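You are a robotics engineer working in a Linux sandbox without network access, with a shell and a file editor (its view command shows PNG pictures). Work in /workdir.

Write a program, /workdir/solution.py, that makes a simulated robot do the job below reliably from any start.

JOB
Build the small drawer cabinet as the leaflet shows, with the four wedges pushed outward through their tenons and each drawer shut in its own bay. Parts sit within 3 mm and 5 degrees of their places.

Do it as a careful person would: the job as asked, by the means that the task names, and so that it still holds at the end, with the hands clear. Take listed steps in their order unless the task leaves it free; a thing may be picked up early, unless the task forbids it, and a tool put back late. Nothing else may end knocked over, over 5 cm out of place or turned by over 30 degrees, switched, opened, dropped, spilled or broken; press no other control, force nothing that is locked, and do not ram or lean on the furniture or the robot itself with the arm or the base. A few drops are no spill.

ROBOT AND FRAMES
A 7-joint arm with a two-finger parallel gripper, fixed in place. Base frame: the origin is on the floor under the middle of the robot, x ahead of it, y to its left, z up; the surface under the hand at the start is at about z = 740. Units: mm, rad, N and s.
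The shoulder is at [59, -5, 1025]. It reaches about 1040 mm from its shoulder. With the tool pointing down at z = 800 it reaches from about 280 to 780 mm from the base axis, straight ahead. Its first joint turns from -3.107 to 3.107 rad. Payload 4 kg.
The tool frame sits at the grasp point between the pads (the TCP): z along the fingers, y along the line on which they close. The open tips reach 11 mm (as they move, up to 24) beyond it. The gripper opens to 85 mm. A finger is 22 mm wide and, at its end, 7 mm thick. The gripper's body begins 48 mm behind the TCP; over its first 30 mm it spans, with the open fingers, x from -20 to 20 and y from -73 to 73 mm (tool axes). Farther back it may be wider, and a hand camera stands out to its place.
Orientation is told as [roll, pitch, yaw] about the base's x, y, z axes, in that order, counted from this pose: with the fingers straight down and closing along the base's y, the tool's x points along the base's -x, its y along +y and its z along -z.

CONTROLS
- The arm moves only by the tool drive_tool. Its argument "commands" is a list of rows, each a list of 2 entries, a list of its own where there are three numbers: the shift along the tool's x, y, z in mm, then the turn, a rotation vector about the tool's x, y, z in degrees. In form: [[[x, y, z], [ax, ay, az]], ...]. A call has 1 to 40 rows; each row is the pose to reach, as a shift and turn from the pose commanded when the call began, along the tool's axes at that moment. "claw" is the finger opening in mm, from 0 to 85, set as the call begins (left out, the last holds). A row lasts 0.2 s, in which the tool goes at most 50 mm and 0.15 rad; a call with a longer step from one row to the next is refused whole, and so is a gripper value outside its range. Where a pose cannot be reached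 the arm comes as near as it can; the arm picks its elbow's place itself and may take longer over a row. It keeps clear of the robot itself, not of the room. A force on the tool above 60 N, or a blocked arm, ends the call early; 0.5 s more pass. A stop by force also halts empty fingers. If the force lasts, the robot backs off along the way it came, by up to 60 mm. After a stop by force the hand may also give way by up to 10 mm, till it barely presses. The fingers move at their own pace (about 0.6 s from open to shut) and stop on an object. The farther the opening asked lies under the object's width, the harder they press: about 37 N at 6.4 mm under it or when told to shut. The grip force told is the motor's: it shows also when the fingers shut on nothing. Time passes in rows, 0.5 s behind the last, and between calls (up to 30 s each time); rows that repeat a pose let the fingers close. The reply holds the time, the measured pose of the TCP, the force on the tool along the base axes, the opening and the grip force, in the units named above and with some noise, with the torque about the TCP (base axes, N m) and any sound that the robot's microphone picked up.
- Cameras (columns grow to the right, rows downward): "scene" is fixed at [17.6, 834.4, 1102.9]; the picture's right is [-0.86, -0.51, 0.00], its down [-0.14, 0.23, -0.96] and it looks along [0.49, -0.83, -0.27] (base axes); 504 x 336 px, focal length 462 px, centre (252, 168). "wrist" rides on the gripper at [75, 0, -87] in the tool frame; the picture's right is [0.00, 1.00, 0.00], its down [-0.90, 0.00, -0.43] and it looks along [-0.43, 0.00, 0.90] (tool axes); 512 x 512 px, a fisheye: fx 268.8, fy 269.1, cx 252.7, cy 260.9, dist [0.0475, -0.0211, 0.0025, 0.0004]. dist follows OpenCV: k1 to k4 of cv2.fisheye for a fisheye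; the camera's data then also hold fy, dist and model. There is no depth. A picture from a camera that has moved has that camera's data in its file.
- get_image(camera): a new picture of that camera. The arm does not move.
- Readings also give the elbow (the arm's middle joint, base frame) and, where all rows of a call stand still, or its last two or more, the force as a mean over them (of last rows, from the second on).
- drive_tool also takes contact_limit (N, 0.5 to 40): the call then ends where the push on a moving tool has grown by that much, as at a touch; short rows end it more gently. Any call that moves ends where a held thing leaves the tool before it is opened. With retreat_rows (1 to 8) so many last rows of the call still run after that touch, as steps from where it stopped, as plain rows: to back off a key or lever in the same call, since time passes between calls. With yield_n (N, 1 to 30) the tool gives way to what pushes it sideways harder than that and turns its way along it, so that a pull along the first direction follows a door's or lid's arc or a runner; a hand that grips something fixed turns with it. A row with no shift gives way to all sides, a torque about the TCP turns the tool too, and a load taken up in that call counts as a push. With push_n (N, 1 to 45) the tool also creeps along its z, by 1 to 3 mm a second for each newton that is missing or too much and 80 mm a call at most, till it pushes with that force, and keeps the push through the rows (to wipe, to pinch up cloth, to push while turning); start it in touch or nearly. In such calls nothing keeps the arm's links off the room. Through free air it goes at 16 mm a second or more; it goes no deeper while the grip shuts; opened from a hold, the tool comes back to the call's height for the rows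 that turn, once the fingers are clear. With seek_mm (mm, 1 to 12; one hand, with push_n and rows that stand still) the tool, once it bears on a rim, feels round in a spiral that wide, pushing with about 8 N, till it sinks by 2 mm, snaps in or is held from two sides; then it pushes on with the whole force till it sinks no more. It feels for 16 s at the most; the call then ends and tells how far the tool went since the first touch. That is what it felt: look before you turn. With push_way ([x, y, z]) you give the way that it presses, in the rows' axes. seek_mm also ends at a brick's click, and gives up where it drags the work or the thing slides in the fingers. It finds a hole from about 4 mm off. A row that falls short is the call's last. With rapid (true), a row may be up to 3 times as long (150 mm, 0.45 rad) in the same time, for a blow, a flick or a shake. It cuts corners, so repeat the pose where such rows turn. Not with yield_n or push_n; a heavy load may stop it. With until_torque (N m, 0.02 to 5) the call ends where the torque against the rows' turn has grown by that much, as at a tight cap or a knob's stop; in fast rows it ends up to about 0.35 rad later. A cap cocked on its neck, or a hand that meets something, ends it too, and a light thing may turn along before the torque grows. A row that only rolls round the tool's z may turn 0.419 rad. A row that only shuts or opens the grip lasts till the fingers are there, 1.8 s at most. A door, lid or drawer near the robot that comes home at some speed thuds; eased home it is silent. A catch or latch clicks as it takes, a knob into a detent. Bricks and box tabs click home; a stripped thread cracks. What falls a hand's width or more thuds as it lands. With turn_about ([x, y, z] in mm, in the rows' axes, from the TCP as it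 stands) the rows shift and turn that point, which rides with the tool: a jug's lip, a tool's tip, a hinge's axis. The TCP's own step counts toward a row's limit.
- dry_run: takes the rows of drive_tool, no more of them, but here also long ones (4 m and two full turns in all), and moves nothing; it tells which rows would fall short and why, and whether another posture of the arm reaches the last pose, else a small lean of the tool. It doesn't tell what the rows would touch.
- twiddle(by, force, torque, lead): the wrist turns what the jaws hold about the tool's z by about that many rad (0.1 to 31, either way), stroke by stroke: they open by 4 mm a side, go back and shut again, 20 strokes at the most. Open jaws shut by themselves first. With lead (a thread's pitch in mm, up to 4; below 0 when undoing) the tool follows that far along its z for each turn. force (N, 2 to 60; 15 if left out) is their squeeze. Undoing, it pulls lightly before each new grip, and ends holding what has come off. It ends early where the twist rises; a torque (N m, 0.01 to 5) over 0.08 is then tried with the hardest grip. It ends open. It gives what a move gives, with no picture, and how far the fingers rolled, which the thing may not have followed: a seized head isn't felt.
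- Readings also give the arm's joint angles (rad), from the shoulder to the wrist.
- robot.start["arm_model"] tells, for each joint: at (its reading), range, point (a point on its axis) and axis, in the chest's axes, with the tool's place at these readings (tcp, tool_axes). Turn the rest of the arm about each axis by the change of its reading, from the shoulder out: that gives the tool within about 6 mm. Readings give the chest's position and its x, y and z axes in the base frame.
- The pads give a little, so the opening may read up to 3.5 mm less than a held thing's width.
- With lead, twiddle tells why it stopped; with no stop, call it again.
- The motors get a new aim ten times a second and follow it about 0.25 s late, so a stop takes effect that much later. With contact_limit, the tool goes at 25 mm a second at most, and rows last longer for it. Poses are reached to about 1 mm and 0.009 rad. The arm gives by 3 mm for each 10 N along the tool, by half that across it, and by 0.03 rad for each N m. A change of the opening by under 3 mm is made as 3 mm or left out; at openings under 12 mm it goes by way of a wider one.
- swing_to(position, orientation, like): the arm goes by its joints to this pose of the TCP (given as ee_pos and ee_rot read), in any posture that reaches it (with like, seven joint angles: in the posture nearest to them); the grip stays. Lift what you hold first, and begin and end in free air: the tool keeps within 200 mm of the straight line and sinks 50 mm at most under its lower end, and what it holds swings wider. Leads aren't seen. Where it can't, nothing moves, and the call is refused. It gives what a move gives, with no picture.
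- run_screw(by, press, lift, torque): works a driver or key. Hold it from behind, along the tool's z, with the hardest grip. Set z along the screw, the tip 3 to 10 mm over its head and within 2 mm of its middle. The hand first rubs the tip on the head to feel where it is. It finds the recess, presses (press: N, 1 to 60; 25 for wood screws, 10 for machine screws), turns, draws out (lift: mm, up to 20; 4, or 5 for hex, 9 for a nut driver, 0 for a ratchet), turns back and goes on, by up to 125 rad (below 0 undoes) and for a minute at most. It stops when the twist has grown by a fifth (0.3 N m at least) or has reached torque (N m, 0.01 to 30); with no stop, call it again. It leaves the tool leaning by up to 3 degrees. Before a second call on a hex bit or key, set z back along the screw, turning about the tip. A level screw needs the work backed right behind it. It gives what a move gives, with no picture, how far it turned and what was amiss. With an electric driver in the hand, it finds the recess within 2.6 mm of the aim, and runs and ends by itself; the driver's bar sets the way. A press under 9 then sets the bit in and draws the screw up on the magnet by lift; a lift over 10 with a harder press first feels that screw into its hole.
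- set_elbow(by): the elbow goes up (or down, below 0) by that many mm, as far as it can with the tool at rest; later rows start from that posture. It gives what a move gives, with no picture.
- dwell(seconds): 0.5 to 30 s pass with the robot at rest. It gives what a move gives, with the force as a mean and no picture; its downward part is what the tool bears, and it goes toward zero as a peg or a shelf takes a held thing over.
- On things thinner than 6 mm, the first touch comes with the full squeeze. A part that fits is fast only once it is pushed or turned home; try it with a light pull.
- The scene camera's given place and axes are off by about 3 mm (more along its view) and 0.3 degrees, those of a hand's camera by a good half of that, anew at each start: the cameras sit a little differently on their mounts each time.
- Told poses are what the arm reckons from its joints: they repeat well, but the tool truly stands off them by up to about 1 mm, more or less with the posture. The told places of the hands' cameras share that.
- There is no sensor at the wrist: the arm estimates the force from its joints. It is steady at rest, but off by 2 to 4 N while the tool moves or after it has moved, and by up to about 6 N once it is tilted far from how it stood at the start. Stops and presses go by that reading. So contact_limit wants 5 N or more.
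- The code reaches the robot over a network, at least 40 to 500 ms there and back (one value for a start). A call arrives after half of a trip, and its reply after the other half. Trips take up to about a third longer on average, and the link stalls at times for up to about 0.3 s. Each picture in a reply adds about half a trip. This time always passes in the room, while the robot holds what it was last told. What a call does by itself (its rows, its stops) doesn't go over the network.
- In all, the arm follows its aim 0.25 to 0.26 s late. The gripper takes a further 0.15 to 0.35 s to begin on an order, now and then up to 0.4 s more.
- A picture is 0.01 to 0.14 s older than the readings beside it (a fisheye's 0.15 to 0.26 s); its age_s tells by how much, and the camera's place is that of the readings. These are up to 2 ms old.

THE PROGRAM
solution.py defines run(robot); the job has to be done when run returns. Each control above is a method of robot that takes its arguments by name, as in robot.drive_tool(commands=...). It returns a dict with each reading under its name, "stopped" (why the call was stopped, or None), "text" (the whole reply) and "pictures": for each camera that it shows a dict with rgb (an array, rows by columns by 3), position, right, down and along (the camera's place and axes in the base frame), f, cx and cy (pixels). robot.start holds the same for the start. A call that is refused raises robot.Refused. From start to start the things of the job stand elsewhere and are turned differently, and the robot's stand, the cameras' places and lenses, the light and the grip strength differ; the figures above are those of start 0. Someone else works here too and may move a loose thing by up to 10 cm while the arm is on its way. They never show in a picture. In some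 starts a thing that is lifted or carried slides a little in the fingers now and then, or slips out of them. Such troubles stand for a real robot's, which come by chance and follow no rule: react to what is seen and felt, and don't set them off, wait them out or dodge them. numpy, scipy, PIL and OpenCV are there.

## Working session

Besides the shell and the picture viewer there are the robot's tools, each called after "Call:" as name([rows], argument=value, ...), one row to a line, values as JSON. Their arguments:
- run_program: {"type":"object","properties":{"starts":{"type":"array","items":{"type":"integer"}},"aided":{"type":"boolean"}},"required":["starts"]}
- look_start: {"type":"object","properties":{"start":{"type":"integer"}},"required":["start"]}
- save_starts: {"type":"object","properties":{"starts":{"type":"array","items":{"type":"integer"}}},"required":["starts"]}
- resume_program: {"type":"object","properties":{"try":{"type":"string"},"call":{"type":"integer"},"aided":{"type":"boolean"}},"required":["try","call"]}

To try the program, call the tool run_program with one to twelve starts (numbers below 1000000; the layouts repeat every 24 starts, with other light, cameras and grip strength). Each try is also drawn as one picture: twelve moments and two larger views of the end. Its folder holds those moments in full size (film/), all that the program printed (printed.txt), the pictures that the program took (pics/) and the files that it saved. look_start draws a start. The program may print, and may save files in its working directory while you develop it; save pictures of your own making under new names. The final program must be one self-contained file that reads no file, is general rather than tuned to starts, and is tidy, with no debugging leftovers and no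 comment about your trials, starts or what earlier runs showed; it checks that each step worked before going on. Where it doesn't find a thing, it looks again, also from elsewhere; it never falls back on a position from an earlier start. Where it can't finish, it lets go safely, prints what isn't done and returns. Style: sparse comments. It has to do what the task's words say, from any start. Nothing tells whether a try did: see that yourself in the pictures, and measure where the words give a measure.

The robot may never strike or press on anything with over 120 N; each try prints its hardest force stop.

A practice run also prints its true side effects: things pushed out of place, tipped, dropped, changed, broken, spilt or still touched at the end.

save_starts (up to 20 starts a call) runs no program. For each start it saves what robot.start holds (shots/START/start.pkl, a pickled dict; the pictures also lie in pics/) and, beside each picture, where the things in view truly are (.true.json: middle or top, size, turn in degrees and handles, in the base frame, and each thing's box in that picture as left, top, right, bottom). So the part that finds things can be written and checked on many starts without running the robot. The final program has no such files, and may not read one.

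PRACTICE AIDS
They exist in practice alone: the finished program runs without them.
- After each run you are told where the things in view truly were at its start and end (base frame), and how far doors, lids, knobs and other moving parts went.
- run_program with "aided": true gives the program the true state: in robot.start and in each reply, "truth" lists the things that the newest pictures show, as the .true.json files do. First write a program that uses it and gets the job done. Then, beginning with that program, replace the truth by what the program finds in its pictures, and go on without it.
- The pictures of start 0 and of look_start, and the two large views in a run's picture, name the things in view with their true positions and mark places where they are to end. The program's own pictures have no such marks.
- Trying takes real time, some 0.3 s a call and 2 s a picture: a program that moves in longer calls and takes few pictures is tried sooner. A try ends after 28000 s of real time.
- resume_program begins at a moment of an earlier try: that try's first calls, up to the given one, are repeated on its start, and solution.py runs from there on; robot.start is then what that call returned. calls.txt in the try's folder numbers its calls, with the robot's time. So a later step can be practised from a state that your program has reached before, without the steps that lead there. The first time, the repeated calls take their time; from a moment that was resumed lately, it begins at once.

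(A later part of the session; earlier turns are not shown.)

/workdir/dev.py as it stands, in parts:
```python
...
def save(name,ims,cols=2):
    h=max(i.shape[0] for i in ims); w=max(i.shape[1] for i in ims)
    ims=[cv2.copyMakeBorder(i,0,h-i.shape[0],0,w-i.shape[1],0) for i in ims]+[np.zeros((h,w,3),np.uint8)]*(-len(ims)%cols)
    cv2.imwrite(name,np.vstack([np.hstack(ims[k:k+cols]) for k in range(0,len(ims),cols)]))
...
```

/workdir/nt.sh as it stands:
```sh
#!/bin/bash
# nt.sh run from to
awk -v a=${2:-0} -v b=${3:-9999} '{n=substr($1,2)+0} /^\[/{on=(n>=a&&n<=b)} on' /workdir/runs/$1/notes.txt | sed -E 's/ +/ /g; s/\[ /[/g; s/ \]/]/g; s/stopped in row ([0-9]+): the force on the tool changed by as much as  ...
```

```bash
cd /workdir && cat src/f_hand.py
```

```text
# ---------------------------------------------------------------- looking and handling

CLOUD = Shape((-130, 130, -130, 130, 0, 60))


class Worker:
    """Moves about, keeps the layout up to date, and takes and sets down things."""

    def __init__(self, robot):
        self.arm = Arm(robot)
        self.chain, self.layout = self.arm.chain, Layout(self.arm.chain)
        self.finder = self.held = self.grip = self.gripped = self.hold = self.feet = None
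        self.droop = 0.0

    def planner(self, opening=None):
        gaps = {round(min(self.arm.gap, 85))} | ({round(opening)} if opening is not None else set())
        body = [gripper_balls(gap) for gap in gaps]
        if not self.held:
            return Planner(self.chain, self.layout.solids(), np.vstack(body), 45)
        for droop in {0, self.droop / 2, self.droop}:
            body.append(moved_balls(self.hold @ frame(-droop * self.grip.up), self.held.shape.balls()))
        return Planner(self.chain, self.layout.solids(self.held), np.vstack(body), 32, self.layout.hazard)

    def reach(self, T, then=(), opening=None, easy=False):
        """Goes to a pose if there is a way. The fingers take their opening on the way if they have room for it."""
        arm = self.arm
        arm.raise_elbow()
        late = opening is not None and self.planner(opening).clearance(arm.aim) < min(3, self.planner().clearance(arm.aim))
        poses = self.planner(None if late else opening).route(arm.q, arm.aim, T, then, easy)
        if poses is None:
            return False
        arrived = arm.glide(poses, **({} if opening is None or late else {'claw': float(opening)}))
        if arm.reply['stopped']:
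            raise Trouble('the arm was stopped on its way')
        if late and arrived:
            arm.claw(opening)
        arm.settle()
        return arrived

    def unwind(self, goal=None):
        """Takes the hand high up, and the arm back to its usual posture, from where a goal is easy to reach."""
        def over(T, radius):
            azimuth, (heading, tilt) = np.clip(self.chain.polar(T[:3, 3])[1], -0.5, 0.9), tool_state(T)[3:]
            return tool_pose(*self.chain.place(radius, azimuth), 1190 if self.held else 1130, heading, tilt / 3)

        arm = self.arm
        for radius in (440, 520, 370):
            high, planner = over(arm.aim, radius), self.planner()
            poses = planner.route(arm.q, arm.aim, high) or planner.route(None, arm.aim, high)
            if poses and arm.glide(poses):
                usual = high if self.held else self.lookout(self.chain.polar(high[:3, 3])[1], radius, 1130, 0)
                with contextlib.suppress(arm.robot.Refused):
                    return arm.swing(usual if goal is None else over(goal, radius))

    def go(self, T, then=(), opening=None):
        if not self.reach(T, then, opening):
            note('no route', pose(T), self.arm.q)  # dbg
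            self.unwind(T)
            if not self.reach(T, then, opening):
                self.layout.barred.append(T)
                raise Trouble('the arm finds no way')

    def lookout(self, azimuth, radius, height, tilt):
        return tool_pose(*self.chain.place(radius, azimuth), height, azimuth, np.radians(tilt))

    def scan(self, xs, radius, height, tilt):
        """Pictures from above, in the directions of these places along the table."""
        views = []
        for x in xs:
            azimuth = min(1.25, self.chain.polar(apply(self.layout.room, (x, 0, 0)))[1])
            if self.reach(self.lookout(azimuth, radius, height, tilt), opening=0):
                views.append(self.arm.look())
        return views

    def outlooks(self, thing, distance, earlier, across, side):
        """Poses from where a thing shows well, the best first."""
        planner, cover = self.planner(), self.layout.cover(thing, self.held)
        points = apply(thing.T, grid(*np.linspace(thing.shape.lo + 3, thing.shape.hi - 3, 3).T))
        centre, azimuth, options = thing.centre, self.chain.polar(thing.centre)[1], []
        for turn, tilt, scale in itertools.product(range(-150, 181, 30), (-20, 0, 20, 40, 58), (1, 1.3, 1.7)):
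            T = tool_pose(0, 0, 0, azimuth + np.radians(turn), np.radians(tilt))
            T = shifted(T, centre - apply(T, (75 - 0.11 * distance * scale, 0, distance * scale - 87)))
            if self.chain.slack(T) < 8 or planner.clearance(T, 20) < 20:
                continue
            eye = (T @ self.arm.hand_eye)[:3, 3]
            shift, angle = apart(self.arm.aim, T)
            held = [(T @ self.hold, box) for box in self.held.shape.boxes] if self.held else []
            price = shift / 500 + angle / 150 + abs(turn) / 300 + abs(tilt) / 70 + 2 * scale + self.chain.strain(T)
            price += 6 * Boxes(cover + held).hide(eye, points).mean()
            price += sum(2.5 * np.exp(-(apart(view.tool, T)[1] / 60) ** 2) for view in earlier)
            if across is not None:
                price += 5 * max(0, 0.55 - abs(unit(eye - centre) @ across))
            if side is not None:
                price += 4 * np.arccos(unit(eye - centre) @ unit(side))
            options.append((price, T))
        return [T for _, T in sorted(options, key=lambda option: option[0])]

    def watch(self, thing, distance, earlier=(), across=None, side=None):
        """A picture of a thing from near by, taken otherwise than the earlier ones."""
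        for count in (5, 15):
            poses = self.outlooks(thing, distance, earlier, across, side)[:count]
            for easy, T in itertools.product((True, False), poses):
                if self.reach(T, opening=None if self.held or self.arm.gap < 32 else 0, easy=easy):
                    view = self.arm.look()
                    if self.held:
                        self.held.T = view.tool @ self.hold
                    return view
            note('no view')  # dbg
            if poses:
                self.unwind()
        raise Unseen(f'no view of the {thing.kind}')

    def calibrate(self):
        arm = self.arm
        arm.move(shifted(arm.aim, Z * max(0, 1090 - arm.aim[2, 3])), claw=85.0)
        arm.swing(self.lookout(np.radians(30), 400, 1120, 10))
        for azimuth in (50, 10, 70, None):
            if arm.calibrate(arm.look()):
                return
            if azimuth is None:
                raise Failure('the fingers do not show in the hand camera')
            self.go(self.lookout(np.radians(azimuth), 490, 1120, 12))

    def find_rack(self):
        arm, views = self.arm, []
        for azimuth in (30, 62, 5, 72, -25):
            self.go(self.lookout(np.radians(azimuth), 490, 1120, 12), opening=0)
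            views.append(arm.look())
            self.finder = Finder(views)
            found = views[1:] and self.finder.find(views, 'kit', (frame((0, 0, TABLE)), (-400, 1000, -800, 1000)), [], 8)
            if found:
                return views, frame((*found[0].T[:2, 3], TABLE), yaw_of(found[0].T))
        raise Trouble('the rack is nowhere to be seen')

    def collect(self, views, kinds):
        """Adds the things of these kinds that the views show, and returns the kinds that are still missing."""
        layout, missing = self.layout, []
        for kind in dict.fromkeys(kinds):
            need = kinds.count(kind)
            fits = self.finder.find(views, kind, (layout.room, (-280, 860, -240, 400)), layout.cover(), 2 * need + 1)
            layout.things += [Thing(kind, fit.T) for fit in fits[:need]]
            missing += [kind] * (need - len(fits))
        return missing

    def sweeps(self):
        """Pictures of the whole table, from one side after another."""
        views = []
        for xs, *stance in (((-120, 120, 330, 520), 660, 1050, 22), ((600, 350, 100, -150), 430, 1060, 5),
                            ((-200, 0, 220, 420, 640), 610, 1000, 45), ((680, 430, 200, -50), 590, 1010, 0)):
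            views = views[-5:] + self.scan(xs, *stance)
            yield views

    def hunt(self, views, kinds):
        for views in itertools.chain([views], self.sweeps()):
            kinds = self.collect(views, kinds)
            if not kinds:
                return
        raise Trouble('not found: ' + ', '.join(kinds))

    def survey(self):
        layout = self.layout
        views, room = self.find_rack()
        layout.furnish(room)
        layout.things = [Thing(kind, room @ T, racked=True) for kind, T in RACKED]
        layout.walls.append((room, (320, 860, 150, 470, 0, 270)))
        views += self.scan((-100, 130, 360, 600), 590, 1090, 14)
        self.hunt(views, ['plinth'])
        plinth = layout.cabinet = layout.things[-1]
        if not self.confirm(plinth):
            raise Trouble('the plinth does not show clearly')
        note('height', plinth.T[2, 3])  # dbg
        if abs(plinth.T[2, 3] - TABLE) < 2.5:
            plinth.T = level(plinth.T, room)
        self.finder.depth_doubt = 0.0
        layout.furnish(Fit(views, SHAPES['kit'], level(room, plinth.T), spread(5, 5, 0, 0, 0, 1), plinth.boxes()).T)
        layout.things = [Thing(kind, layout.room @ T, racked=True) for kind, T in RACKED] + [plinth]
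        self.hunt(views, ['top', 'shelf', 'shelf', *DRAWERS, *['wedge'] * 4])
        layout.furniture += self.finder.leaflet(views, layout.room, layout.cover())
        for thing in layout.things:
            thing.unsure = thing.kind == 'wedge'
        for thing in layout.things:  # dbg
            note(thing.kind, pose(inv(layout.room) @ thing.T), versus(thing))  # dbg

    def follow(self, thing, views, reach=6.0):
        """Measures a thing that should be about where it was. Tells whether it is."""
        size = np.linalg.norm((thing.shape.hi - thing.shape.lo)[:2])
        limits = sliding(thing.T, reach, self.finder.depth_doubt, min(8.0, 110 * reach / size))
        if thing.racked:
            limits = spread(2.5 * reach if thing.kind == 'back' else 2.5, 2.5, 0.3, 0.7, 0.7, 1.5)
        fit = Fit(views, thing.shape, thing.T, limits, self.layout.cover(thing), (0, 0, 0) if thing.racked else None)
        note('follow', thing.kind, round(fit.score, 2), fit.count, pose(inv(thing.T) @ fit.T), versus(thing, fit.T))  # dbg
        merit = fit.score + (0.12 * self.finder.marked(views, 'wedge', fit.T, []) if thing.kind == 'wedge' else 0)
        if merit > (0.33 if thing.racked or self.layout.fallen(thing) else 0.45) and fit.count > 20:
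            thing.T = fit.T
            return True
        return False

    def refind(self, thing, view):
        """Looks round the place where a loose thing was."""
        area = frame((*thing.T[:2, 3], self.layout.room[2, 3])), (-220, 220, -220, 220)
        fits = self.finder.find([view], thing.kind, area, self.layout.cover(thing))
        if fits:
            note('moved', thing.kind, pose(inv(thing.T) @ fits[0].T))  # dbg
            thing.T = fits[0].T
        return bool(fits)

    def review(self, view, *without):
        """Follows the loose things that a picture shows well."""
        for thing in self.layout.things:
            if thing.racked or thing in without or thing.shape is not SHAPES[thing.kind] or self.layout.fallen(thing):
                continue
            points = apply(thing.T, grid(*np.linspace(thing.shape.lo, thing.shape.hi, 4).T[:2], [thing.shape.hi[2] / 2]))
            if (np.linalg.norm(thing.centre - view.eye) < 330
                    and view.sees(points, Boxes(self.layout.cover(thing))).mean() > 0.9):
                thing.unsure = not self.follow(thing, [view], 4.0)
                if thing.unsure:
                    self.refind(thing, view)

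    def confirm(self, thing):
        """Looks at an upright thing from near by. Tells whether its place and its front are sure."""
        views = []
        for _ in range(3):
            across = {'wedge': thing.T[:3, 0], 'plinth': thing.T[:3, 1]}.get(thing.kind)
            view = self.watch(thing, max(150, 0.8 * thing.shape.size), views, across)
            views.append(view)
            if not self.follow(thing, [view]):
                if not thing.racked and (self.refind(thing, view) or self.refind(thing, self.watch(thing, 330, views))):
                    views = []
                elif len(views) > 1:
                    return False
                continue
            self.review(view, thing)
            if thing.kind not in MARKS and thing.kind != 'wedge':
                return True
            fit = self.finder.prove(views, thing.kind, thing.T, self.layout.cover(thing), 4.0)
            note('inspect', thing.kind, round(fit.score, 2), round(fit.lead, 2), versus(thing, fit.T))  # dbg
            if fit.merit > 0.47 and fit.lead > 0.07:
                thing.T = fit.T
                return True
        return False

    def inspect(self, thing):
        """Makes sure where a thing lies, and looks for it if it is not where it was."""
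        if not thing.lost and not self.layout.fallen(thing) and not self.confirm(thing):
            note('TROUBLE (gone)', thing.kind)  # dbg
            thing.lost = True
        if thing.lost and not self.seek(thing):
            raise Failure(f'the {thing.kind} is nowhere to be seen')
        thing.unsure = thing.lost = False

    def update(self):
        """Looks at the things that are in doubt."""
        for _ in self.layout.things:
            for thing in sorted((t for t in self.layout.things if t.unsure or t.lost), key=lambda t: not t.lost)[:1]:
                thing.unsure = False
                with contextlib.suppress(Unseen):
                    self.inspect(thing)

    def slots(self, thing):
        """The free places in the rack that a part fits in."""
        poses = [self.layout.room @ T for kind, T in RACKED if kind == thing.kind]
        return [T for T in poses if all(apart(T, other.T)[0] > 9 for other in self.layout.things if other is not thing)]

    def peer(self, thing, distance, reach, **how):
        """Looks for a part round where it is thought to be, from places side by side."""
        layout, views = self.layout, [self.watch(thing, distance, **how)]
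        middle = self.arm.aim
        for angle in np.radians([20, 110, 200, 290]):
            step = views[0].camera[:3, :2] @ (np.cos(angle), np.sin(angle)) * distance / 5
            if any(self.reach(shifted(middle, offset), easy=True) for offset in (step, step + 30 * Z, step / 2)):
                views.append(self.arm.look())
        if len(views) < 3:
            raise Unseen(f'no room to look at the {thing.kind}')
        dump(self, thing, views, reach)  # dbg
        return Sighting(self.finder, views, thing.kind, thing.centre, reach, layout.cover(thing), layout.solids(thing),
                        self.slots(thing))

    def examine(self, thing, first):
        """Looks from the side too at a part that a sighting seems to show. Tells whether it is there."""
        shape, sightings, pool = SHAPES[thing.kind], [first], first.likeliest()
        note('sighted', thing.kind, len(first.cloud), [(round(float(f.merit), 2), round(lean_of(f.T))) for f in pool], pool and (pose(pool[0].T).round(), versus(thing, pool[0].T)))  # dbg
        if not pool or pool[0].merit < 0.58:
            return False
        thing.T, thing.shape = pool[0].T, shape
        for _ in range(2):
            across = unit(np.cross(thing.T[:3, np.argmax(shape.hi - shape.lo)] + 0.01 * X, Z))
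            with contextlib.suppress(Unseen):
                sightings.append(self.peer(thing, max(190, shape.size), shape.size / 2 + 40, across=across,
                                           earlier=[sighting.views[0] for sighting in sightings[1:]]))
                pool += sightings[-1].likeliest([fit.T for fit in pool[:3]])
            checks = max(([sighting.check(fit) for sighting in sightings] for fit in pool),
                         key=lambda fits: sum(fit.merit for fit in fits))
            best, second = sorted(checks + checks[:1] * (len(checks) < 2), key=lambda fit: -fit.merit)[:2]
            note('examine', [round(float(f.merit), 2) for f in checks], best.bonus, pose(best.T).round(), versus(thing, best.T))  # dbg
            thing.T = best.T
            if second.merit > 0.75 and thing.kind != 'wedge':
                break
        reach = 25 if thing.kind == 'back' else 8
        thing.racked = lean_of(best.T) < 4 and any(apart(best.T, slot)[0] < reach for slot in first.slots)
        return best.merit > 0.7 and second.merit > 0.55

    def seek(self, thing):
        """Looks for a part that may lie anyhow, first where it was last and then all over the table."""
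        room, was = self.layout.room, thing.T
        last = np.r_[thing.centre[:2], room[2, 3]]
        places = sorted(apply(room, grid(span(-160, 740, 225), (-110, 90, 290), [0])), key=lambda p: np.linalg.norm(p - last))
        looks = [(place, Z) for place in (last, *places)]
        looks[5:5] = [(last, room[:3, :3] @ side) for side in ((0, -1, 1), (0, 1, 1.5))]
        try:
            for place, side in looks:
                thing.T, thing.shape, thing.racked = frame(place), CLOUD, False
                with contextlib.suppress(Unseen):
                    if self.examine(thing, self.peer(thing, 260, 230, side=side)):
                        was = thing.T
                        return True
        finally:
            thing.T, thing.shape = was, SHAPES[thing.kind]
        return False

    def take(self, thing, grip, squared=False):
        """Grips a thing. With squared, the fingers stand as if it were level."""
        def poses():
            T = level(thing.T, thing.T) if squared else thing.T
            return T, hand_at(T, grip, grip.away), T @ grip.T

        arm, (planned, above, G) = self.arm, poses()
        self.go(above, [G], grip.opening)
        view = arm.look()
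        there = self.follow(thing, [view], 4.0)
        if not there or apart(planned, thing.T)[0] > 5:
            thing.lost = not there and self.layout.fallen(thing)
            raise Trouble(f'the {thing.kind} has moved')
        self.review(view, thing)
        if any(other.unsure for other in self.layout.things):
            raise Trouble('something has been moved')
        T, above, G = poses()
        if self.layout.pick_price(T, grip, self.layout.solids(thing), -0.5) == np.inf:
            raise Trouble(f'something is in the way of the {thing.kind}')
        if arm.drive([above] + line(above, G, 5) + [G], contact_limit=12.0):
            reached = arm.tool
            arm.claw(0)
            note('gripped', thing.kind, 'gap', arm.gap, 'off', pose(inv(G) @ reached), 'F', arm.force)  # dbg
            if abs(arm.gap - grip.width) < 3:
                self.held, self.grip, self.droop = thing, grip, 0.0
                if not squared:
                    thing.origin = thing.T
                self.hold = self.gripped = shifted(inv(grip.T), (inv(reached) @ G)[:3, 3] * (1, 0, 1))
                self.feet = self.see_feet(arm.look()) if thing.kind == 'back' else {}
                return
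        arm.claw(grip.opening)
        arm.move(above)
        thing.lost = True
        raise Trouble(f'the {thing.kind} could not be gripped')

    def lift(self):
        arm = self.arm
        height = next((h for h in (60, 40) if self.chain.slack(shifted(arm.aim, Z * h)) > 10), 25)
        low, high = shifted(arm.aim, Z * 20), shifted(arm.aim, Z * height)
        arm.glide(line(arm.aim, low, 7) + line(low, high, 15))
        self.check_grip()
        if self.held.kind == 'back' and self.see_held(arm.look()) < 0.3:
            self.droop = 15.0
            raise Trouble('the back has slid in the fingers')

    def gripping(self):
        return self.held is not None and abs(self.arm.gap - self.grip.width) < 3

    def check_grip(self):
        if not self.gripping():
            raise Trouble(f'the {self.held.kind} has slipped out')

    def see_feet(self, view):
        """For each lower corner of the held back that shows: how much of an edge there is, by offset."""
        cover = self.layout.cover(self.held) + gripper_boxes(view.tool, view.gap)
        found = [Edges(view.of_hand(), foot, view.tool @ self.gripped, cover, 16) for foot in FEET]
        return {k: gaussian_filter1d(e.peaks()[0].mean(0), 1.5) for k, e in enumerate(found) if e.count > 3}

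    def has_slid(self, view):
        """Whether a corner of the held back shows elsewhere than when it was gripped."""
        feet = self.see_feet(view)
        for k in feet.keys() & self.feet.keys():
            offsets = np.linspace(-16, 16, len(feet[k]))
            alike = np.correlate(feet[k], self.feet[k] * np.exp(-0.5 * (offsets / 6) ** 2), 'same')
            note('foot', k, offsets[alike.argmax()], (alike[np.abs(offsets) <= 1].max() * 100).round(1), (alike.max() * 100).round(1), offsets[self.feet[k].argmax()], self.feet[k].max().round(2), offsets[feet[k].argmax()], feet[k].max().round(2))  # dbg
            if alike[np.abs(offsets) <= 1].max() < 0.25 * alike.max():
                return True
        return False

    def see_held(self, view, reach=9.0):
        """Measures how the held thing lies in the fingers, which leave it free only in the plane of the pads."""
        self.check_grip()
        thing, closing = self.held, np.abs(self.grip.T[:3, 1]).round()
        T, pivot = view.tool @ self.gripped, inv(self.gripped)[:3, 3]
        cover = self.layout.cover(thing) + gripper_boxes(view.tool, view.gap)

        def fitted(shifts, turn, coarse):
            limits = spread(*np.where(closing, 0.6, shifts), *np.where(closing, turn, 0.25))
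            return Fit([view.of_hand()], thing.shape, T, limits, cover, pivot, coarse)

        edge_on = thing.kind in EDGE_ON and self.grip.width < 10
        if edge_on or thing.kind == 'wedge':
            fit, wide = fitted((1.2, 1.2, 0), 0, False), fitted((0, reach, 0), 0, thing.kind == 'wedge')
        else:
            fit, wide = fitted(1.2, 0.8, False), fitted(reach, 9, True)
        note('held', thing.kind, round(fit.score, 2), round(wide.score, 2), fit.count, pose(inv(T) @ fit.T), pose(inv(T) @ wide.T), versus(thing, fit.T), 'nominal', versus(thing, T))  # dbg
        if not edge_on and wide.score > fit.score + 0.05:
            fit, self.gripped = wide, inv(view.tool) @ wide.T
        thing.T = fit.T if fit.score > 0.25 else T
        self.hold = inv(view.tool) @ thing.T
        return fit.score

    def let_go(self, way):
        arm, thing = self.arm, self.held
        thing.T, self.held = arm.tool @ self.hold, None
        arm.claw(release_opening(self.grip))
        arm.glide(line(arm.aim, shifted(arm.aim, way * 0.3), 8) + line(shifted(arm.aim, way * 0.3), shifted(arm.aim, way), 20))

    def set_down(self, T):
        """Sets the held thing down, unless it meets something on the way there. Tells whether it did."""
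        arm, thing, rolled = self.arm, self.held, self.grip.up[2] < 0.5
        height = (80 if thing.kind == 'back' else 45) + self.droop
        self.go(shifted(T, Z * height) @ inv(self.hold), [T @ inv(self.hold)])
        self.check_grip()
        view = arm.look()
        if not rolled:
            self.see_held(view)
        thing.T = view.tool @ self.hold
        self.review(view, thing)
        high, low = arm.aim, shifted(T, -Z * 0.7) @ inv(self.hold)
        arm.move(shifted(low, Z * (height - 20)), 15)
        arm.drive(line(arm.aim, low, 4) + [low], contact_limit=12.0)
        self.check_grip()
        early = (arm.tool - low)[2, 3] > (8 if thing.kind in EDGE_ON else 5) + self.droop
        if early and apart(T, thing.origin)[0] > 1:
            note('TROUBLE (early)', arm.tool[2, 3] - low[2, 3])  # dbg
            arm.move(high, 12)
            for other in self.layout.crowd(moved_balls(T, thing.shape.balls()), 110, thing, self.layout.cabinet):
                other.unsure = True
            return False
        over = Z * (apply(T, thing.shape.corners)[:, 2].max() + 40 - low[2, 3])
        self.let_go(over if rolled else (hand_at(T, self.grip, self.grip.away) - T @ self.grip.T)[:3, 3])
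        thing.T, thing.lost = T, rolled or early or self.droop > 0
        return True

    def carry(self, thing, grip, T):
        self.take(thing, grip)
        self.lift()
        if not self.set_down(T):
            self.set_down(thing.origin)
            raise Trouble(f'something lies where the {thing.kind} was to go')
        thing.racked = False
```

```bash
cd /workdir && cat src/c_find.py
```

```text
# ---------------------------------------------------------------- finding things

def table_hue(views):
    """The commonest colour where the table should be."""
    points = grid(span(-900, 900, 15), span(-900, 900, 15), [TABLE])
    points = points[np.abs(np.hypot(points[:, 0], points[:, 1]) - 680) < 220]
    hues = []
    for view in views:
        uv = view.project(points[np.linalg.norm(points - view.eye, axis=1) < 650])
        hues += list(view.sample(view.hues, uv)[view.sample(view.open, uv, False) > 0])
    hues = np.array(hues)
    tried = hues[::len(hues) // 150]
    alike = np.exp(-0.5 * (((tried[:, None] - hues) / (0.15, 0.03, 0.03)) ** 2).sum(-1))
    weight = alike[alike.sum(1).argmax()]
    return weight @ hues / weight.sum()


def likeness(colour, hues):
    """From -1 to 1, for hues taken against the table's: brightness, red over green, green over blue."""
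    light, red, yellow = np.moveaxis(hues, -1, 0)
    tests = {'pale': [(yellow - 0.075) / 0.03, (light + yellow - 0.15) / 0.2, (0.21 - red) / 0.04],
             'brown': [(red - 0.14) / 0.04, (0.45 - red) / 0.08, (0.45 - yellow) / 0.1],
             'dark': [(red - 0.09) / 0.05, (0.55 - red) / 0.08, (0.15 + 0.6 * red - yellow) / 0.05, (0.3 - light) / 0.1],
             'blue': [(-red - 0.04) / 0.05, (-yellow - 0.15) / 0.08],
             'red': [(red - 0.37) / 0.06, (0.35 - yellow) / 0.1],
             'yellow': [(yellow - 0.38) / 0.08],
             'brass': [(yellow - 0.25) / 0.15],
             'green': [(0.02 - red) / 0.08, (yellow - 0.1) / 0.05],
             'table': [(0.06 - np.abs(red)) / 0.02, (0.2 - np.abs(yellow)) / 0.02, (0.35 - light - yellow) / 0.1]}
    return np.clip(np.min(tests[colour], 0), -1, 1)


def redder(view, shape, T):
    """From 0 to 1: how sharply a convex shape's outline parts redder pixels from those round it."""
    hull = cv2.convexHull((16 * view.project(apply(T, shape.samples[:, :3]))).round().astype(np.int32))
    inside, kernel = cv2.fillConvexPoly(np.zeros_like(view.open), hull, 1, shift=4), np.ones((7, 7), np.uint8)
    bands = [view.hues[(band & view.open) > 0, 1] for band in (inside - cv2.erode(inside, kernel),
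                                                              cv2.dilate(inside, kernel) - inside)]
    if min(map(len, bands)) < 20:
        return 0.33
    a, b = map(np.median, bands)
    inner, outer = (np.clip((band - (a + b) / 2) / max(0.04, (a - b) / 4), -1, 1).mean() for band in bands)
    return max(0.0, inner - outer) / 2


# colour, the outline's height, length and width, and the turns in which that outline looks the same
OUTLINES = {'kit': ('brown', 24, 280, 104, (0, 180)), 'plinth': ('pale', 24, 250, 110, (0, 180)),
            'top': ('pale', 12, 250, 110, (0,)), 'shelf': ('pale', 9, 207, 76, (0, 180)),
            'wedge': ('dark', 9, 12, 48, (0, 180)),
            **{name: (name.split()[0], 25, 62, 82, (0, 90, 180, 270)) for name in DRAWERS}}

# what shows a part's front: its colour, where it lies and which way it looks
MARKS = {'plinth': ('green', grid(span(-110, 110, 20), [-55], [11]), -Y),
         'shelf': ('brown', grid(span(-80, 80, 20), [-36], [23]), Z),
         **dict.fromkeys(DRAWERS, ('brass', grid((-2, 2), (-51, -49), (15, 20)), None))}


class Finder:
    """Looks for things by their colours and outlines, and proves them by their edges."""

    def __init__(self, views):
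        self.table, self.depth_doubt = table_hue(views), 4.0

    def colour_at(self, views, colour, points, known):
        """The likeness at the points, mostly from the nearest view; 0 where none shows them."""
        total, weights = np.zeros(len(points)), np.full(len(points), 1e-4)
        for view in views:
            distance = np.linalg.norm(points - view.eye, axis=1)
            near = np.flatnonzero(distance < 760)
            if len(near):
                uv = view.project(points[near])
                weight = (400 / distance[near]) ** 6 * view.sample(view.beside(known), uv, False)
                total[near] += weight * likeness(colour, view.sample(view.hues, uv) - self.table)
                weights[near] += weight
        return total / weights

    def outlines(self, views, outline, area, known, count):
        colour, height, length, width = outline[:4]
        T, (x0, x1, y0, y1) = area
        cell = float(np.clip(min(length, width) / 20, 2, 5))
        xs, ys = np.arange(x0, x1, cell), np.arange(y0, y1, cell)
        image = self.colour_at(views, colour, apply(T, grid(xs, ys, [height])), known)
        image = np.maximum(image, 0).reshape(len(xs), len(ys)).astype(np.float32)
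        reach = int(np.hypot(length, width) / 2 / cell) + 5
        offsets = grid(*[np.arange(-reach, reach + 1) * cell] * 2, [0])
        yaws, scores = np.arange(0, 180, 10 if length < 100 else 5), []
        for yaw in yaws:
            outside = (np.abs(apply(frame(yaw=-yaw), offsets)[:, :2]) - (length / 2, width / 2)).max(1)
            inner, ring = outside < -1, (outside > 2) & (outside < 10)
            kernel = (inner / inner.sum() - ring / ring.sum()).reshape(2 * reach + 1, -1)
            scores.append(cv2.filter2D(image, -1, kernel.astype(np.float32), borderType=cv2.BORDER_CONSTANT))
        best, turn, found = np.max(scores, 0), np.argmax(scores, 0), []
        for _ in range(count):
            i, j = np.unravel_index(best.argmax(), best.shape)
            if best[i, j] > 0.25:
                found.append((best[i, j], T @ frame((xs[i], ys[j], 0), yaws[turn[i, j]])))
            cv2.circle(best, (int(j), int(i)), int(0.75 * min(max(length, width), 100) / cell), -1, -1)
        return found

    def shows(self, views, colour, points, solids, normal=None):
        """From -1 to 1: whether the visible ones among the points have a colour."""
        votes = []
        for view in views:
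            seen = points[view.sees(points, solids) & (normal is None or unit(view.eye - points) @ normal > 0.18)]
            if len(seen):
                votes += list(likeness(colour, view.sample(view.hues, view.project(seen)) - self.table))
        return np.sum(votes) / (len(votes) + 2)

    def marked(self, views, kind, T, known):
        """About -1 to 1: how well a part's mark, a side's grooves or a wedge's outline agree with this pose."""
        if kind in GROOVES:
            fit = Fit(views, GROOVES[kind], T, spread(1, 1, 1, 0.5, 0.5, 0.5), known, coarse=False)
            return (3 * fit.score - 1) * (fit.count > 40)
        if kind not in MARKS:
            return 3 * np.mean([redder(view, SHAPES[kind], T) for view in views]) - 1 if kind == 'wedge' else 0.0
        colour, points, normal = MARKS[kind]
        solids = Boxes([(T, box) for box in SHAPES[kind].boxes[:5]] + known)
        return self.shows(views, colour, apply(T, points), solids, normal if normal is None else T[:3, :3] @ normal)

    def best_views(self, views, points, known):
        solids, middle = Boxes(known), points.mean(0)
        worth = [view.sees(points, solids).mean() ** 2 / np.linalg.norm(view.eye - middle) for view in views]
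        return [views[k] for k in np.argsort(worth)[::-1][:3] if worth[k] >= 0.45 * max(worth)]

    def prove(self, views, kind, T, known, reach=12.0):
        """The best fit near a pose, in any of the turns that its outline leaves open."""
        shape = SHAPES[kind]
        best = self.best_views(views, apply(T, grid(*np.linspace(shape.lo, shape.hi, 4).T[:2], [OUTLINES[kind][1]])), known)
        limits = spread(reach, reach, self.depth_doubt, 0, 0, 14 if OUTLINES[kind][2] < 100 else 5)
        fits = [Fit(best, shape, T @ frame(yaw=turn), limits, known) for turn in OUTLINES[kind][4]]
        merits = [fit.score + 0.15 * self.marked(best if kind == 'wedge' else views, kind, fit.T, known) for fit in fits]
        fit = fits[np.argmax(merits)]
        fit.merit, fit.lead = max(merits), np.diff(sorted(merits + [0]))[-1]
        return fit

    def find(self, views, kind, area, known, tries=3):
        """The proven fits of an upright thing in an area, the likeliest first."""
        fits = [(worth, self.prove(views, kind, T, known))
                for worth, T in self.outlines(views, OUTLINES[kind], area, known, tries)]
        note('find', kind, [(round(float(w), 2), round(float(f.score), 2), round(float(f.merit), 2)) for w, f in fits])  # dbg
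        plain, sharp = {'kit': (0, 0.33), 'plinth': (0.5, 0.5), 'top': (0.5, 0.55)}.get(kind, (0.6, 0.42))
        fits = [(worth + fit.merit, fit) for worth, fit in fits if fit.count > 30
                and (fit.merit > 0.65 if kind == 'wedge' else fit.score > sharp + 1.4 * max(0, plain - worth))]
        return [fit for _, fit in sorted(fits, key=lambda pair: -pair[0])]

    def leaflet(self, views, room, known):
        """Boxes for the board that leans at the back, slice by slice from where the bare table ends."""
        xs, ys, boxes = span(320, 840, 40), span(110, 450, 5), []
        bare = self.colour_at(views, 'table', apply(room, grid(xs, ys, [0])), known).reshape(len(xs), -1)
        for x, row in zip(xs, bare):
            covered = (np.convolve(row < -0.3, np.ones(14), 'valid') > 9) & (row[:-13] < -0.3)
            if covered.any() or np.mean(row > 0.3) < 0.5:
                y = ys[covered.argmax()] if covered.any() else max(160, ys[row > 0.3].max(initial=0))
                boxes.append((room @ frame((x, y, 0), rot=spin(-X * np.pi / 6)), (-35, 35, 0, 170, 0, 310)))
        return boxes


# ---------------------------------------------------------------- finding what lies anyhow

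class Ridges:
    """All edges in a picture: for each pixel on one its ray, its plane through the eye, and the step in colour."""

    def __init__(self, view):
        dx, dy = (cv2.Sobel(view.tones, -1, *order) * np.float32([0.25, 0.6, 0.3]) for order in ((1, 0), (0, 1)))
        xx, xy, yy = (cv2.GaussianBlur((a * b).sum(-1), (0, 0), 0.6) for a, b in ((dx, dx), (dx, dy), (dy, dy)))
        angle, least = np.arctan2(2 * xy, xx - yy) / 2, 2.5 + 0.05 * view.tones[..., 0]
        across = np.stack([np.cos(angle), np.sin(angle)], -1)
        step = dx * across[..., :1] + dy * across[..., 1:]
        g, uv = np.linalg.norm(step, axis=-1), np.moveaxis(np.indices(angle.shape)[::-1], 0, -1)
        left, right = (view.sample(g, uv + k * across) for k in (-1, 1))
        on = (g > np.maximum(least, np.maximum(left, right))) & (view.open > 0)
        uv = (uv + across * ((right - left) / (2 * (2 * g - left - right) + 1e-6))[..., None])[on]
        self.view, self.rays, self.steps = view, view.rays(uv), (step / least[..., None])[on] * (0.5, 1, 1)
        self.planes = unit(np.cross(self.rays, view.rays(uv + across[on][:, ::-1] * (1, -1))))
        _, labels = cv2.distanceTransformWithLabels(np.uint8(~on), cv2.DIST_L2, 3, labelType=cv2.DIST_LABEL_PIXEL)
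        self.nearest = np.float32(labels - 1)

    def agree(self, points, planes, steps):
        """From 0 to 1: whether edges like the given ones show at the points."""
        view = self.view
        k = view.sample(self.nearest, view.project(points), False).astype(int)
        rays, alike = unit(points - view.eye), (self.planes[k] * planes).sum(-1)
        off = (rays * self.planes[k]).sum(-1) ** 2 / 0.8 ** 2 + ((rays - self.rays[k]) ** 2).sum(-1) / 1.8 ** 2
        other = self.steps[k] * np.sign(alike)[..., None]
        same = 2 * (other * steps).sum(-1) / (other ** 2 + steps ** 2).sum(-1)
        return np.exp(-0.5 * off * view.lens[0] ** 2 - (1 - alike ** 2) / 0.3) * np.maximum(0.3 + 0.7 * same, 0)


def edge_cloud(views, point, reach, solids):
    """Points on the edges that pictures taken side by side show round a point, but for those of known solids."""
    ridges, cloud = [Ridges(view) for view in views], [np.zeros((0, 3))]
    for first in ridges[:3]:
        eye = first.view.eye
        depths = 1 / np.linspace(1 / (np.linalg.norm(point - eye) + reach + 60), 1 / 85, 220)
        near = np.flatnonzero(np.linalg.norm(np.cross(first.rays, point - eye), axis=1) < reach)[::2]
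        for pick in np.split(near[:, None], range(500, len(near), 500)) if len(near) else ():
            points = eye + first.rays[pick] * depths[:, None]
            votes = np.mean([other.agree(points, first.planes[pick], first.steps[pick])
                             for other in ridges if other is not first], 0) * (points[..., 2] > TABLE - 8)
            best = points[np.arange(len(points)), votes.argmax(1)][votes.max(1) > 0.46]
            cloud.append(best[solids.distance(best).min(0) > 3.5])
    cloud = np.vstack(cloud)
    cloud = cloud[cKDTree(cloud).query_ball_point(cloud, 3.5, return_length=True) > 3]
    cell = np.unique(np.floor(cloud / 2), axis=0, return_inverse=True)[1].ravel()
    return np.stack([np.bincount(cell, values) / np.bincount(cell) for values in cloud.T], 1)


def straight_runs(points, count):
    """The two ends of each of the longest straight runs among points."""
    random, runs = np.random.default_rng(0), []
    for _ in range(count):
        pairs = points[cKDTree(points).query_pairs(25, output_type='ndarray')]
        pairs = pairs[np.linalg.norm(pairs[:, 0] - pairs[:, 1], axis=1) > 8]
        if not len(pairs):
            break
        a, b = np.moveaxis(pairs[random.integers(len(pairs), size=300), None], 2, 0)
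        on = np.linalg.norm(np.cross(points - a, unit(b - a)), axis=-1) < 1.3
        on = max(on & (np.linalg.norm(points - a, axis=-1) < 60), key=np.sum)
        for _ in range(3):
            middle = points[on].mean(0)
            way = np.linalg.svd(points[on] - middle, full_matrices=False)[2][0]
            along, off = (points - middle) @ way, np.linalg.norm(np.cross(points - middle, way), axis=1)
            near = off <= max(1.5, off.min())
            pieces = np.sort(along[near])
            piece = max(np.split(pieces, np.flatnonzero(np.diff(pieces) > 14) + 1), key=len)
            on = near & (along >= piece[0]) & (along <= piece[-1])
        if len(piece) > 4 and np.ptp(piece) > 12:
            runs.append(middle + np.outer(piece[[0, -1]], way))
        points = points[~on]
    return runs


def axes_along(way):
    across = unit(np.cross(way, np.eye(3)[np.abs(way).argmin()]))
    return np.column_stack([unit(way), across, np.cross(unit(way), across)])


def distinct(poses, point, shift, turn, count):
    """The first poses that differ from all before them."""
    found = []
    for T in poses:
        if len(found) < count and not any(np.less(apart(T, other, point), (shift, turn)).all() for other in found):
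            found.append(T)
    return found


class Wireframe:
    """A shape's edges, to be laid on points in space."""

    def __init__(self, shape):
        self.shape, self.lines = shape, np.array(sorted(shape.lines))
        self.tree = cKDTree(np.vstack([np.linspace(a, b, int(np.linalg.norm(b - a)) + 2) for a, b in self.lines]))

    def explains(self, T, points):
        """About how many of the points lie on an edge. There may be many poses at once."""
        local = (points - T[..., None, :3, 3]) @ T[..., :3, :3]
        return np.exp(-0.5 * (self.tree.query(local, distance_upper_bound=6)[0] / 1.8) ** 2).sum(-1)

    def settle(self, T, points):
        for _ in range(12):
            local = apply(inv(T), points)
            gaps, nearest = self.tree.query(local)
            weights = np.exp(-0.5 * (gaps / 2.5) ** 2) + 1e-9
            pair = local, self.tree.data[nearest]
            a, b = (np.average(p, 0, weights) for p in pair)
            u, _, v = np.linalg.svd((pair[0] - a).T * weights @ (pair[1] - b))
            R = u * (1, 1, np.linalg.det(u @ v)) @ v
            T = T @ frame(a - R @ b, rot=R)
        return T

    def along(self, run, cloud):
        """The poses with an edge along a run that explain most of the cloud."""
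        length, poses = np.linalg.norm(run[1] - run[0]), [np.zeros((0, 4, 4))]
        points = cloud[np.linalg.norm(cloud - run.mean(0), axis=1) < max(length, self.shape.size)]
        rolls = axes_along(run[1] - run[0]) @ spin(np.outer(np.radians(range(0, 360, 12)), X))
        for a, b in self.lines:
            spare = np.linalg.norm(b - a) - length
            slides = np.linspace(-spare / 2, spare / 2, min(4, int(spare / 5)) + 1) if spare > 5 else [0]
            for slide in slides if -9 < spare < 1.5 * length + 10 else ():
                T = np.tile(np.eye(4), (len(rolls), 1, 1))
                T[:, :3, :3] = rolls @ axes_along(b - a).T
                T[:, :3, 3] = run.mean(0) - T[:, :3, :3] @ ((a + b) / 2 + slide * unit(b - a))
                poses.append(T[(T[:, 2, :3] @ self.shape.corners.T).min(1) + T[:, 2, 3] > TABLE - 8])
        poses = np.concatenate(poses)
        best = np.argsort(-self.explains(poses, points[::len(points) // 60 + 1]))[:400]
        return [self.settle(T, points) for T in distinct(poses[best], self.shape.middle, 8, 20, 10)]

    def lookalikes(self, T):
        """The poses in which the shape fills about the same room."""
        extent = np.ptp(self.tree.data, axis=0)
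        middle = self.tree.data.min(0) + extent / 2
        return [T @ frame(middle - R @ middle, rot=R) for R in Rotation.create_group('O').as_matrix().round()
                if np.abs(np.abs(R) @ extent - extent).max() < 8]


class Sighting:
    """Pictures from places side by side, searched for a part. It may reach into known solids only at its slots."""

    def __init__(self, finder, views, kind, point, reach, known, solids, slots):
        self.finder, self.views, self.kind, self.known, self.solids = finder, views, kind, known, solids
        self.shape, self.wires = FALLEN[kind], Wireframe(FALLEN[kind])
        self.cloud, self.turn = edge_cloud(views, point, reach, solids), min(8, 700 / self.shape.size)
        self.slots = [T for T in slots if np.linalg.norm((T[:3, 3] - point)[:2]) < reach]
        self.holes = Boxes([(T, box) for T in slots for box in self.shape.boxes])

    def rate(self, T, limits, coarse=False, bonus=0.0):
        """A fit with its merit: by its edges in the pictures and in space, its colour and how it lies."""
        fit = Fit(self.views, self.shape, T, limits, self.known, coarse=coarse)
        balls, kind = moved_balls(fit.T, self.shape.balls()), self.kind
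        free = balls[self.holes.distance(balls[:, :3]).min(0, initial=9) > 2]
        sunk, afloat = -self.solids.clearance(free) if len(free) else 0, self.solids.clearance(balls)
        colour = 0.5 if kind in EDGE_ON else self.finder.shows(
            self.views, OUTLINES.get(kind, ['pale'])[0], balls[:, :3], Boxes(self.known))
        fit.bonus = bonus
        fit.merit = (fit.score * fit.count / (fit.count + 50) + bonus - 0.02 * max(0, sunk - 2.5, afloat - 3)
                     + 0.35 * np.tanh(self.wires.explains(fit.T, self.cloud) / self.shape.size)
                     + 0.2 * colour + 0.12 * self.finder.marked(self.views, kind, fit.T, self.known))
        return fit

    def right_way_up(self, T):
        """A plain plate is the same whichever way it is turned over."""
        poses = self.wires.lookalikes(T) if self.kind in EDGE_ON else [T]
        return max(poses, key=lambda T: T[2, :3] @ (-0.3, 0.6, 1))

    def rested(self, T):
        """The fit of a pose that is set straight and laid on what is under it, if it is near to that."""
        up = min((rest[2, :3] for rest in RESTS[self.kind]), key=lambda up: lean_of(T, up))
        if lean_of(T, up) < 15:
            T = nudged(T, np.r_[0, 0, 0, unit(np.cross(up, T[2, :3])) * np.radians(lean_of(T, up))], self.shape.middle)
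            T = Fit(self.views, self.shape, T, sliding(T, 4, 5, self.turn), self.known).T
            poses = [shifted(T, Z * rise) for rise in span(-4, 3.5, 0.25)]
            clear = np.argmax([self.solids.clearance(moved_balls(T, self.shape.balls())) > -0.1 for T in poses])
            if clear:
                yield self.rate(poses[clear], sliding(T, 3, 0, self.turn), bonus=0.05 + 0.02 * (up[2] > 0.9))

    def check(self, fit):
        """A fit from any sighting, as this one shows it."""
        return self.rate(fit.T, sliding(fit.T, 3, 0, 3) if fit.bonus else spread(2, 2, 2, 2, 2, 2), True, fit.bonus)

    def likeliest(self, guesses=()):
        """A few ways in which the part may lie here, the likeliest first."""
        shape, tried = self.shape, []
        poses = [self.right_way_up(T) for run in straight_runs(self.cloud, 16) for T in self.wires.along(run, self.cloud)]
        poses.sort(key=lambda T: -self.wires.explains(T, self.cloud))
        for T in distinct(poses, shape.middle, 4, 10, 200):
            if (sum(apart(T, other, shape.middle)[0] < shape.size / 2 for other in tried) < 10
                    and self.solids.clearance(moved_balls(T, shape.balls())) < 10):
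                tried.append(T)
        loose = spread(3, 3, 3, *[self.turn] * 3)
        fits = [self.rate(T, loose) for T in tried[:60]] + [self.rate(T, loose, True) for T in guesses]
        for T in self.slots:
            fits += [self.rate(T, sliding(T, 2, 1, 2), bonus=0.05)]
            fits += [self.rate(shifted(T, 6 * Z), spread(2, 6, 8, 14, 2, 2), True)] if self.kind == 'divider' else []
        fits.sort(key=lambda fit: -fit.merit)
        for best in [fit.T for fit in fits[:3]] + list(guesses[:1]):
            for T in [best] if self.kind in EDGE_ON else self.wires.lookalikes(best):
                fits += [self.rate(T, loose, True), *self.rested(T)]
        fits.sort(key=lambda fit: -fit.merit)
        poses = distinct([fit.T for fit in fits], shape.middle, 3, 5, 5)
        return [fit for fit in fits if any(fit.T is T for T in poses)]
```

```bash
cd /workdir && cat debug.py; W=200 ./nt.sh 029_start0 140 192; ls runs/029_start0 runs/029_start0/film
```

```text
# ---------------------------------------------------------------- debugging
import pickle, time, traceback, warnings
warnings.simplefilter('ignore')
np.set_printoptions(precision=2, suppress=True, linewidth=200)
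REC = None
def pose(T): return np.r_[T[:3, 3], np.degrees(Rotation.from_matrix(T[:3, :3]).as_euler('xyz'))]
def note(*a):
    if REC is not None:
        s = '[%d %.0f] ' % (len(REC.log), max([d.get('clock', 0) for _, _, d in REC.log[-6:]])) + ' '.join(str(x) for x in a)
        REC.notes.append(s)
        if REC.echo: print(s)
class Recorder:
    def __init__(s, robot, echo=False):
        s.robot, s.start, s.Refused, s.log, s.notes, s.echo = robot, robot.start, robot.Refused, [], [], echo
        s.due, s.random = None, np.random.default_rng()
        s.keep('start', {}, robot.start)
    def keep(s, name, kw, d):
        e = dict(d); e['pictures'] = {c: {k: v for k, v in p.items() if k != 'rgb'} for c, p in (d.get('pictures') or {}).items()}
        s.log.append((name, kw, e))
    def __getattr__(s, name):
        def call(**kw):
            if name == 'drive_tool' and DROP and (d := s.dropped(kw)): return d
            try: d = getattr(s.robot, name)(**kw)
            except s.Refused as e:
                s.log.append((name, kw, {'refused': str(e)})); note('REFUSED', e); raise
            s.keep(name, kw, d); return d
        return call
    def dropped(s, kw):
        b = BUILDER
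        if b is None or not b.gripping(): s.due = None; return
        now = max(d.get('clock', 0) for _, _, d in s.log[-6:])
        if s.due is None:
            p = DROP.get(b.held.kind.split()[-1], 0) * 0.5 ** getattr(b.held, 'drops', 0)
            s.due = now + s.random.uniform(0.6, 7.5) if s.random.random() < p else np.inf
        k = max(1, int((s.due - now) / 0.2)) if s.due < np.inf else 999
        if k > len(kw['commands']) or 'contact_limit' in kw or 'claw' in kw: return
        b.held.drops = getattr(b.held, 'drops', 0) + 1; s.due = np.inf; still = [[[0, 0, 0], [0, 0, 0]]]
        for more in (dict(commands=kw['commands'][:k]), dict(commands=still, claw=min(85.0, b.grip.width + 8.0)), dict(commands=still * 2, claw=0.0)):
            d = s.robot.drive_tool(**more); s.keep('drive_tool', more, d)
        note('DROP', b.held.kind, np.round(d['ee_pos']), 'gap', d['finger_gap'])
        return dict(d, stopped='test: the held thing left the tool')
    def truth(s):
        return [d['truth'] for _, _, d in s.log if 'truth' in d]
plain_run = run
def run(robot):
    global REC
    REC = Recorder(robot)
    if STATE is not None: REC.start = dict(STATE['start'], pictures={'wrist': STATE['wrist']})
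    t = time.time(); c = time.process_time()
    try: plain_run(REC)
    except Exception: note(traceback.format_exc()); print(traceback.format_exc()[-150:])
    finally:
        note('wall %.0f cpu %.0f' % (time.time() - t, time.process_time() - c))
        pickle.dump(REC.log, open('log.pkl', 'wb')); open('notes.txt', 'w').write('\n'.join(REC.notes) + '\n')
LIMIT = 99
NAMES = {'plinth': ('cabinet plinth', 12), 'left side': ('left cabinet side', 86.5), 'right side': ('right cabinet side', 86.5), 'back': ('white back panel', 75.5), 'divider': ('brown divider', 24.5),
         'shelf': ('lipped shelf', 11.5), 'top': ('crested top board', 29), 'wedge': ('dark wedge', 8), **{d: (d, 20) for d in DRAWERS}}
def versus(thing, T=None):
    if REC is None or not REC.truth(): return ''
    T = thing.T if T is None else T; name, z = NAMES[thing.kind]; c = apply(T, (0, -8 if thing.kind in DRAWERS else 0, z))
    ts = [t for t in REC.truth()[-1] if t['name'] == name]
    if not ts: return ''
    t = min(ts, key=lambda t: np.linalg.norm(c - t['centre']))
    if np.linalg.norm(c - t['centre']) > 30: return 'true?'
    return 'err %s %.0f tilt %s' % (np.round(c - t['centre'], 1), np.degrees(wrap(np.radians(yaw_of(T) + 90 * (thing.kind == 'wedge') - t['yaw']))), t['tilt'])
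STATE = None
def checkpoint(b):
    L = b.layout
    plain = {k: v for k, v in vars(b).items() if k not in ('arm', 'chain', 'layout', 'finder', 'held', 'hold', 'grip', 'gripped', 'feet', 'fitted', 'plan', 'view', 'seat')}
    plain['fitted'] = {k: (f.thing.kind, tuple(f.grip), f.turn) for k, f in b.fitted.items()}
    state = dict(wrist={k: v for k, v in REC.start['pictures']['wrist'].items() if k != 'rgb'}, start={k: v for k, v in REC.start.items() if k not in ('pictures', 'truth')} if STATE is None else STATE['start'], aim=b.arm.aim, mount=b.arm.mount, hand_eye=b.arm.hand_eye, finder=vars(b.finder),
                 room=L.room, walls=L.walls, furniture=L.furniture, things=[(t is L.cabinet, {k: v for k, v in vars(t).items() if k != 'shape'}) for t in L.things], plain=plain,
                 q=b.arm.q, gap=b.arm.gap, tool=b.arm.tool)
    calls = sum('refused' not in d for _, _, d in REC.log) - 1
    pickle.dump(state, open('state_%02d.pkl' % b.done, 'wb')); note('CHECKPOINT', b.done, 'calls', calls)
    return b.done >= LIMIT
def restore(b, s):
    b.arm.aim, b.arm.hand_eye, b.arm.q, b.arm.gap, b.arm.tool = s['aim'], s['hand_eye'], s['q'], s['gap'], s['tool']; b.arm.mount[:] = s['mount']
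    b.finder = Finder.__new__(Finder); vars(b.finder).update(s['finder']); vars(b).update(s['plain'])
    b.fitted = {k: Fitted(Thing(f[0], np.eye(4)), Grip(*f[1]), f[2]) for k, f in b.fitted.items()}
    L = b.layout; L.room, L.walls, L.furniture, L.things = s['room'], s['walls'], s['furniture'], []
    for is_cabinet, d in s['things']:
        t = Thing(d['kind'], d['T']); vars(t).update(d); L.things.append(t)
        if is_cabinet: L.cabinet, t.shape = t, STAGES[b.done]
def resumed(b):
    if STATE is None: return False
    restore(b, STATE); experiment(b); return True
BUILDER = None
DROP = {}
def experiment(b):
    global BUILDER
    BUILDER = b
def dump(b, thing, views, reach):
    L = b.layout; n = len(REC.log); cover = [t for t in L.things if t is not thing]
    truth = [t for t in (REC.truth() or [[]])[-1] if t['name'] == NAMES[thing.kind][0]]
    pickle.dump(dict(kind=thing.kind, T=thing.T, centre=thing.centre, room=L.room, walls=L.walls, cover=L.cover(thing), slots=b.slots(thing), table=b.finder.table, truth=truth,
                     tools=[v.tool for v in views], n=n, reach=reach), open('dump_%03d.pkl' % n, 'wb'))
[140 323] gripped right side gap 65.9 off [-0.54 0.23 0.63 0.16 -0.17 -0.15] F [0.8 -0.5 -0.2]
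[144 330] DROP right side [574 332 1000.] gap 0.0
[144 330] stop test: the held thing left the tool off 468.4 40.2 [0.8 -1.4 -0.8] [0.64 0.78 0.18 0.83 -0.13 1.53 1.06]
[144 330] TROUBLE the arm was stopped on its way ['build', 'put_in', 'go', 'reach']
[156 346] sighted right side 47 [(0.57, 0), (0.41, 0), (-0.04, 179), (-0.14, 178), (-0.17, 83)] (array([574., 332., 764., 0., 0., -90.]), 'err [-0.2 -10.6 -0.9] 0 t7')
[166 365] sighted right side 504 [(0.83, 162), (0.72, 163), (0.71, 162), (0.65, 163), (0.63, 163)] (array([574., 447., 960., 180., 18., 90.]), 'true?')
[169 381] elbow 31 9 [1.7 0.6 0.92 1.88 0.09 0.37 -0.91] [1.47 0.5 0.55 1.87 0.65 0.44 -1.41] [0.46 -0.01 -0.23 -0.14 -0.13 -0.09]
[177 389] examine [0.83, 0.64] 0.0 [574 447 959 180 17 90.] true?
[180 419] elbow 15 2 [0.64 0.87 -0.57 0.76 0.77 1.53 1.75] [0.78 0.82 -0.15 0.77 0.44 1.45 1.88] [0.3 -0.09 -0.42 0.01 -0.05 0.02]
[188 427] examine [0.82, 0.66, 0.45] 0.0 [573 448 958 180 18 90.] true?
[190 458] overlook 0.89 336 [-0.47 0.27 -0.05] err [-0.6 0.5 0.] 0 t0
[190 458] TROUBLE there is no way to move the right side on ['build', 'choose', 'fetch']
[191 461] elbow 61 60 [-1.15 0.64 -1.26 2.01 0.74 0.69 3.06] [-1.15 0.63 -1.26 2.01 0.74 0.69 3.06] [0.56 -0.08 0.93 -0.12 -0.08 0.13]
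runs/029_start0:
calls.txt
dump_049.pkl
dump_059.pkl
dump_069.pkl
dump_156.pkl
dump_166.pkl
dump_177.pkl
dump_188.pkl
film
film.png
log.pkl
notes.txt
pics
printed.txt
solution.py
state_00.pkl

runs/029_start0/film:
00_0s.png
01_26s.png
02_50s.png
03_76s.png
04_93s.png
05_139s.png
06_178s.png
07_225s.png
08_267s.png
09_335s.png
10_417s.png
11_509s.png
```

```bash
cd /workdir && ./r - <<'E'
from PIL import Image
ims=[Image.open('runs/029_start0/film/'+f) for f in ('09_335s.png','11_509s.png')]
print(ims[0].size)
ims+= [Image.open('runs/029_start1/film/'+f) for f in sorted(__import__('os').listdir('runs/029_start1/film'))[-2:]]
w,h=ims[0].size
M=Image.new('RGB',(2*w,2*h))
for k,i in enumerate(ims): M.paste(i,((k%2)*w,(k//2)*h))
M.save('tmp/m.png')
E
ls runs/029_start0/pics | tail -40 | tr '\n' ' '
```

```text
(640, 400)
194_wrist.json 194_wrist.png 196_wrist.json 196_wrist.png 198_wrist.json 198_wrist.png 201_wrist.json 201_wrist.png 204_wrist.json 204_wrist.png 206_wrist.json 206_wrist.png 208_wrist.json 208_wrist.png 210_wrist.json 210_wrist.png 213_wrist.json 213_wrist.png 216_wrist.json 216_wrist.png 218_wrist.json 218_wrist.png 220_wrist.json 220_wrist.png 222_wrist.json 222_wrist.png 225_wrist.json 225_wrist.png 229_wrist.json 229_wrist.png 232_wrist.json 232_wrist.png 234_wrist.json 234_wrist.png 236_wrist.json 236_wrist.png 238_wrist.json 238_wrist.png 240_wrist.json 240_wrist.png 
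```

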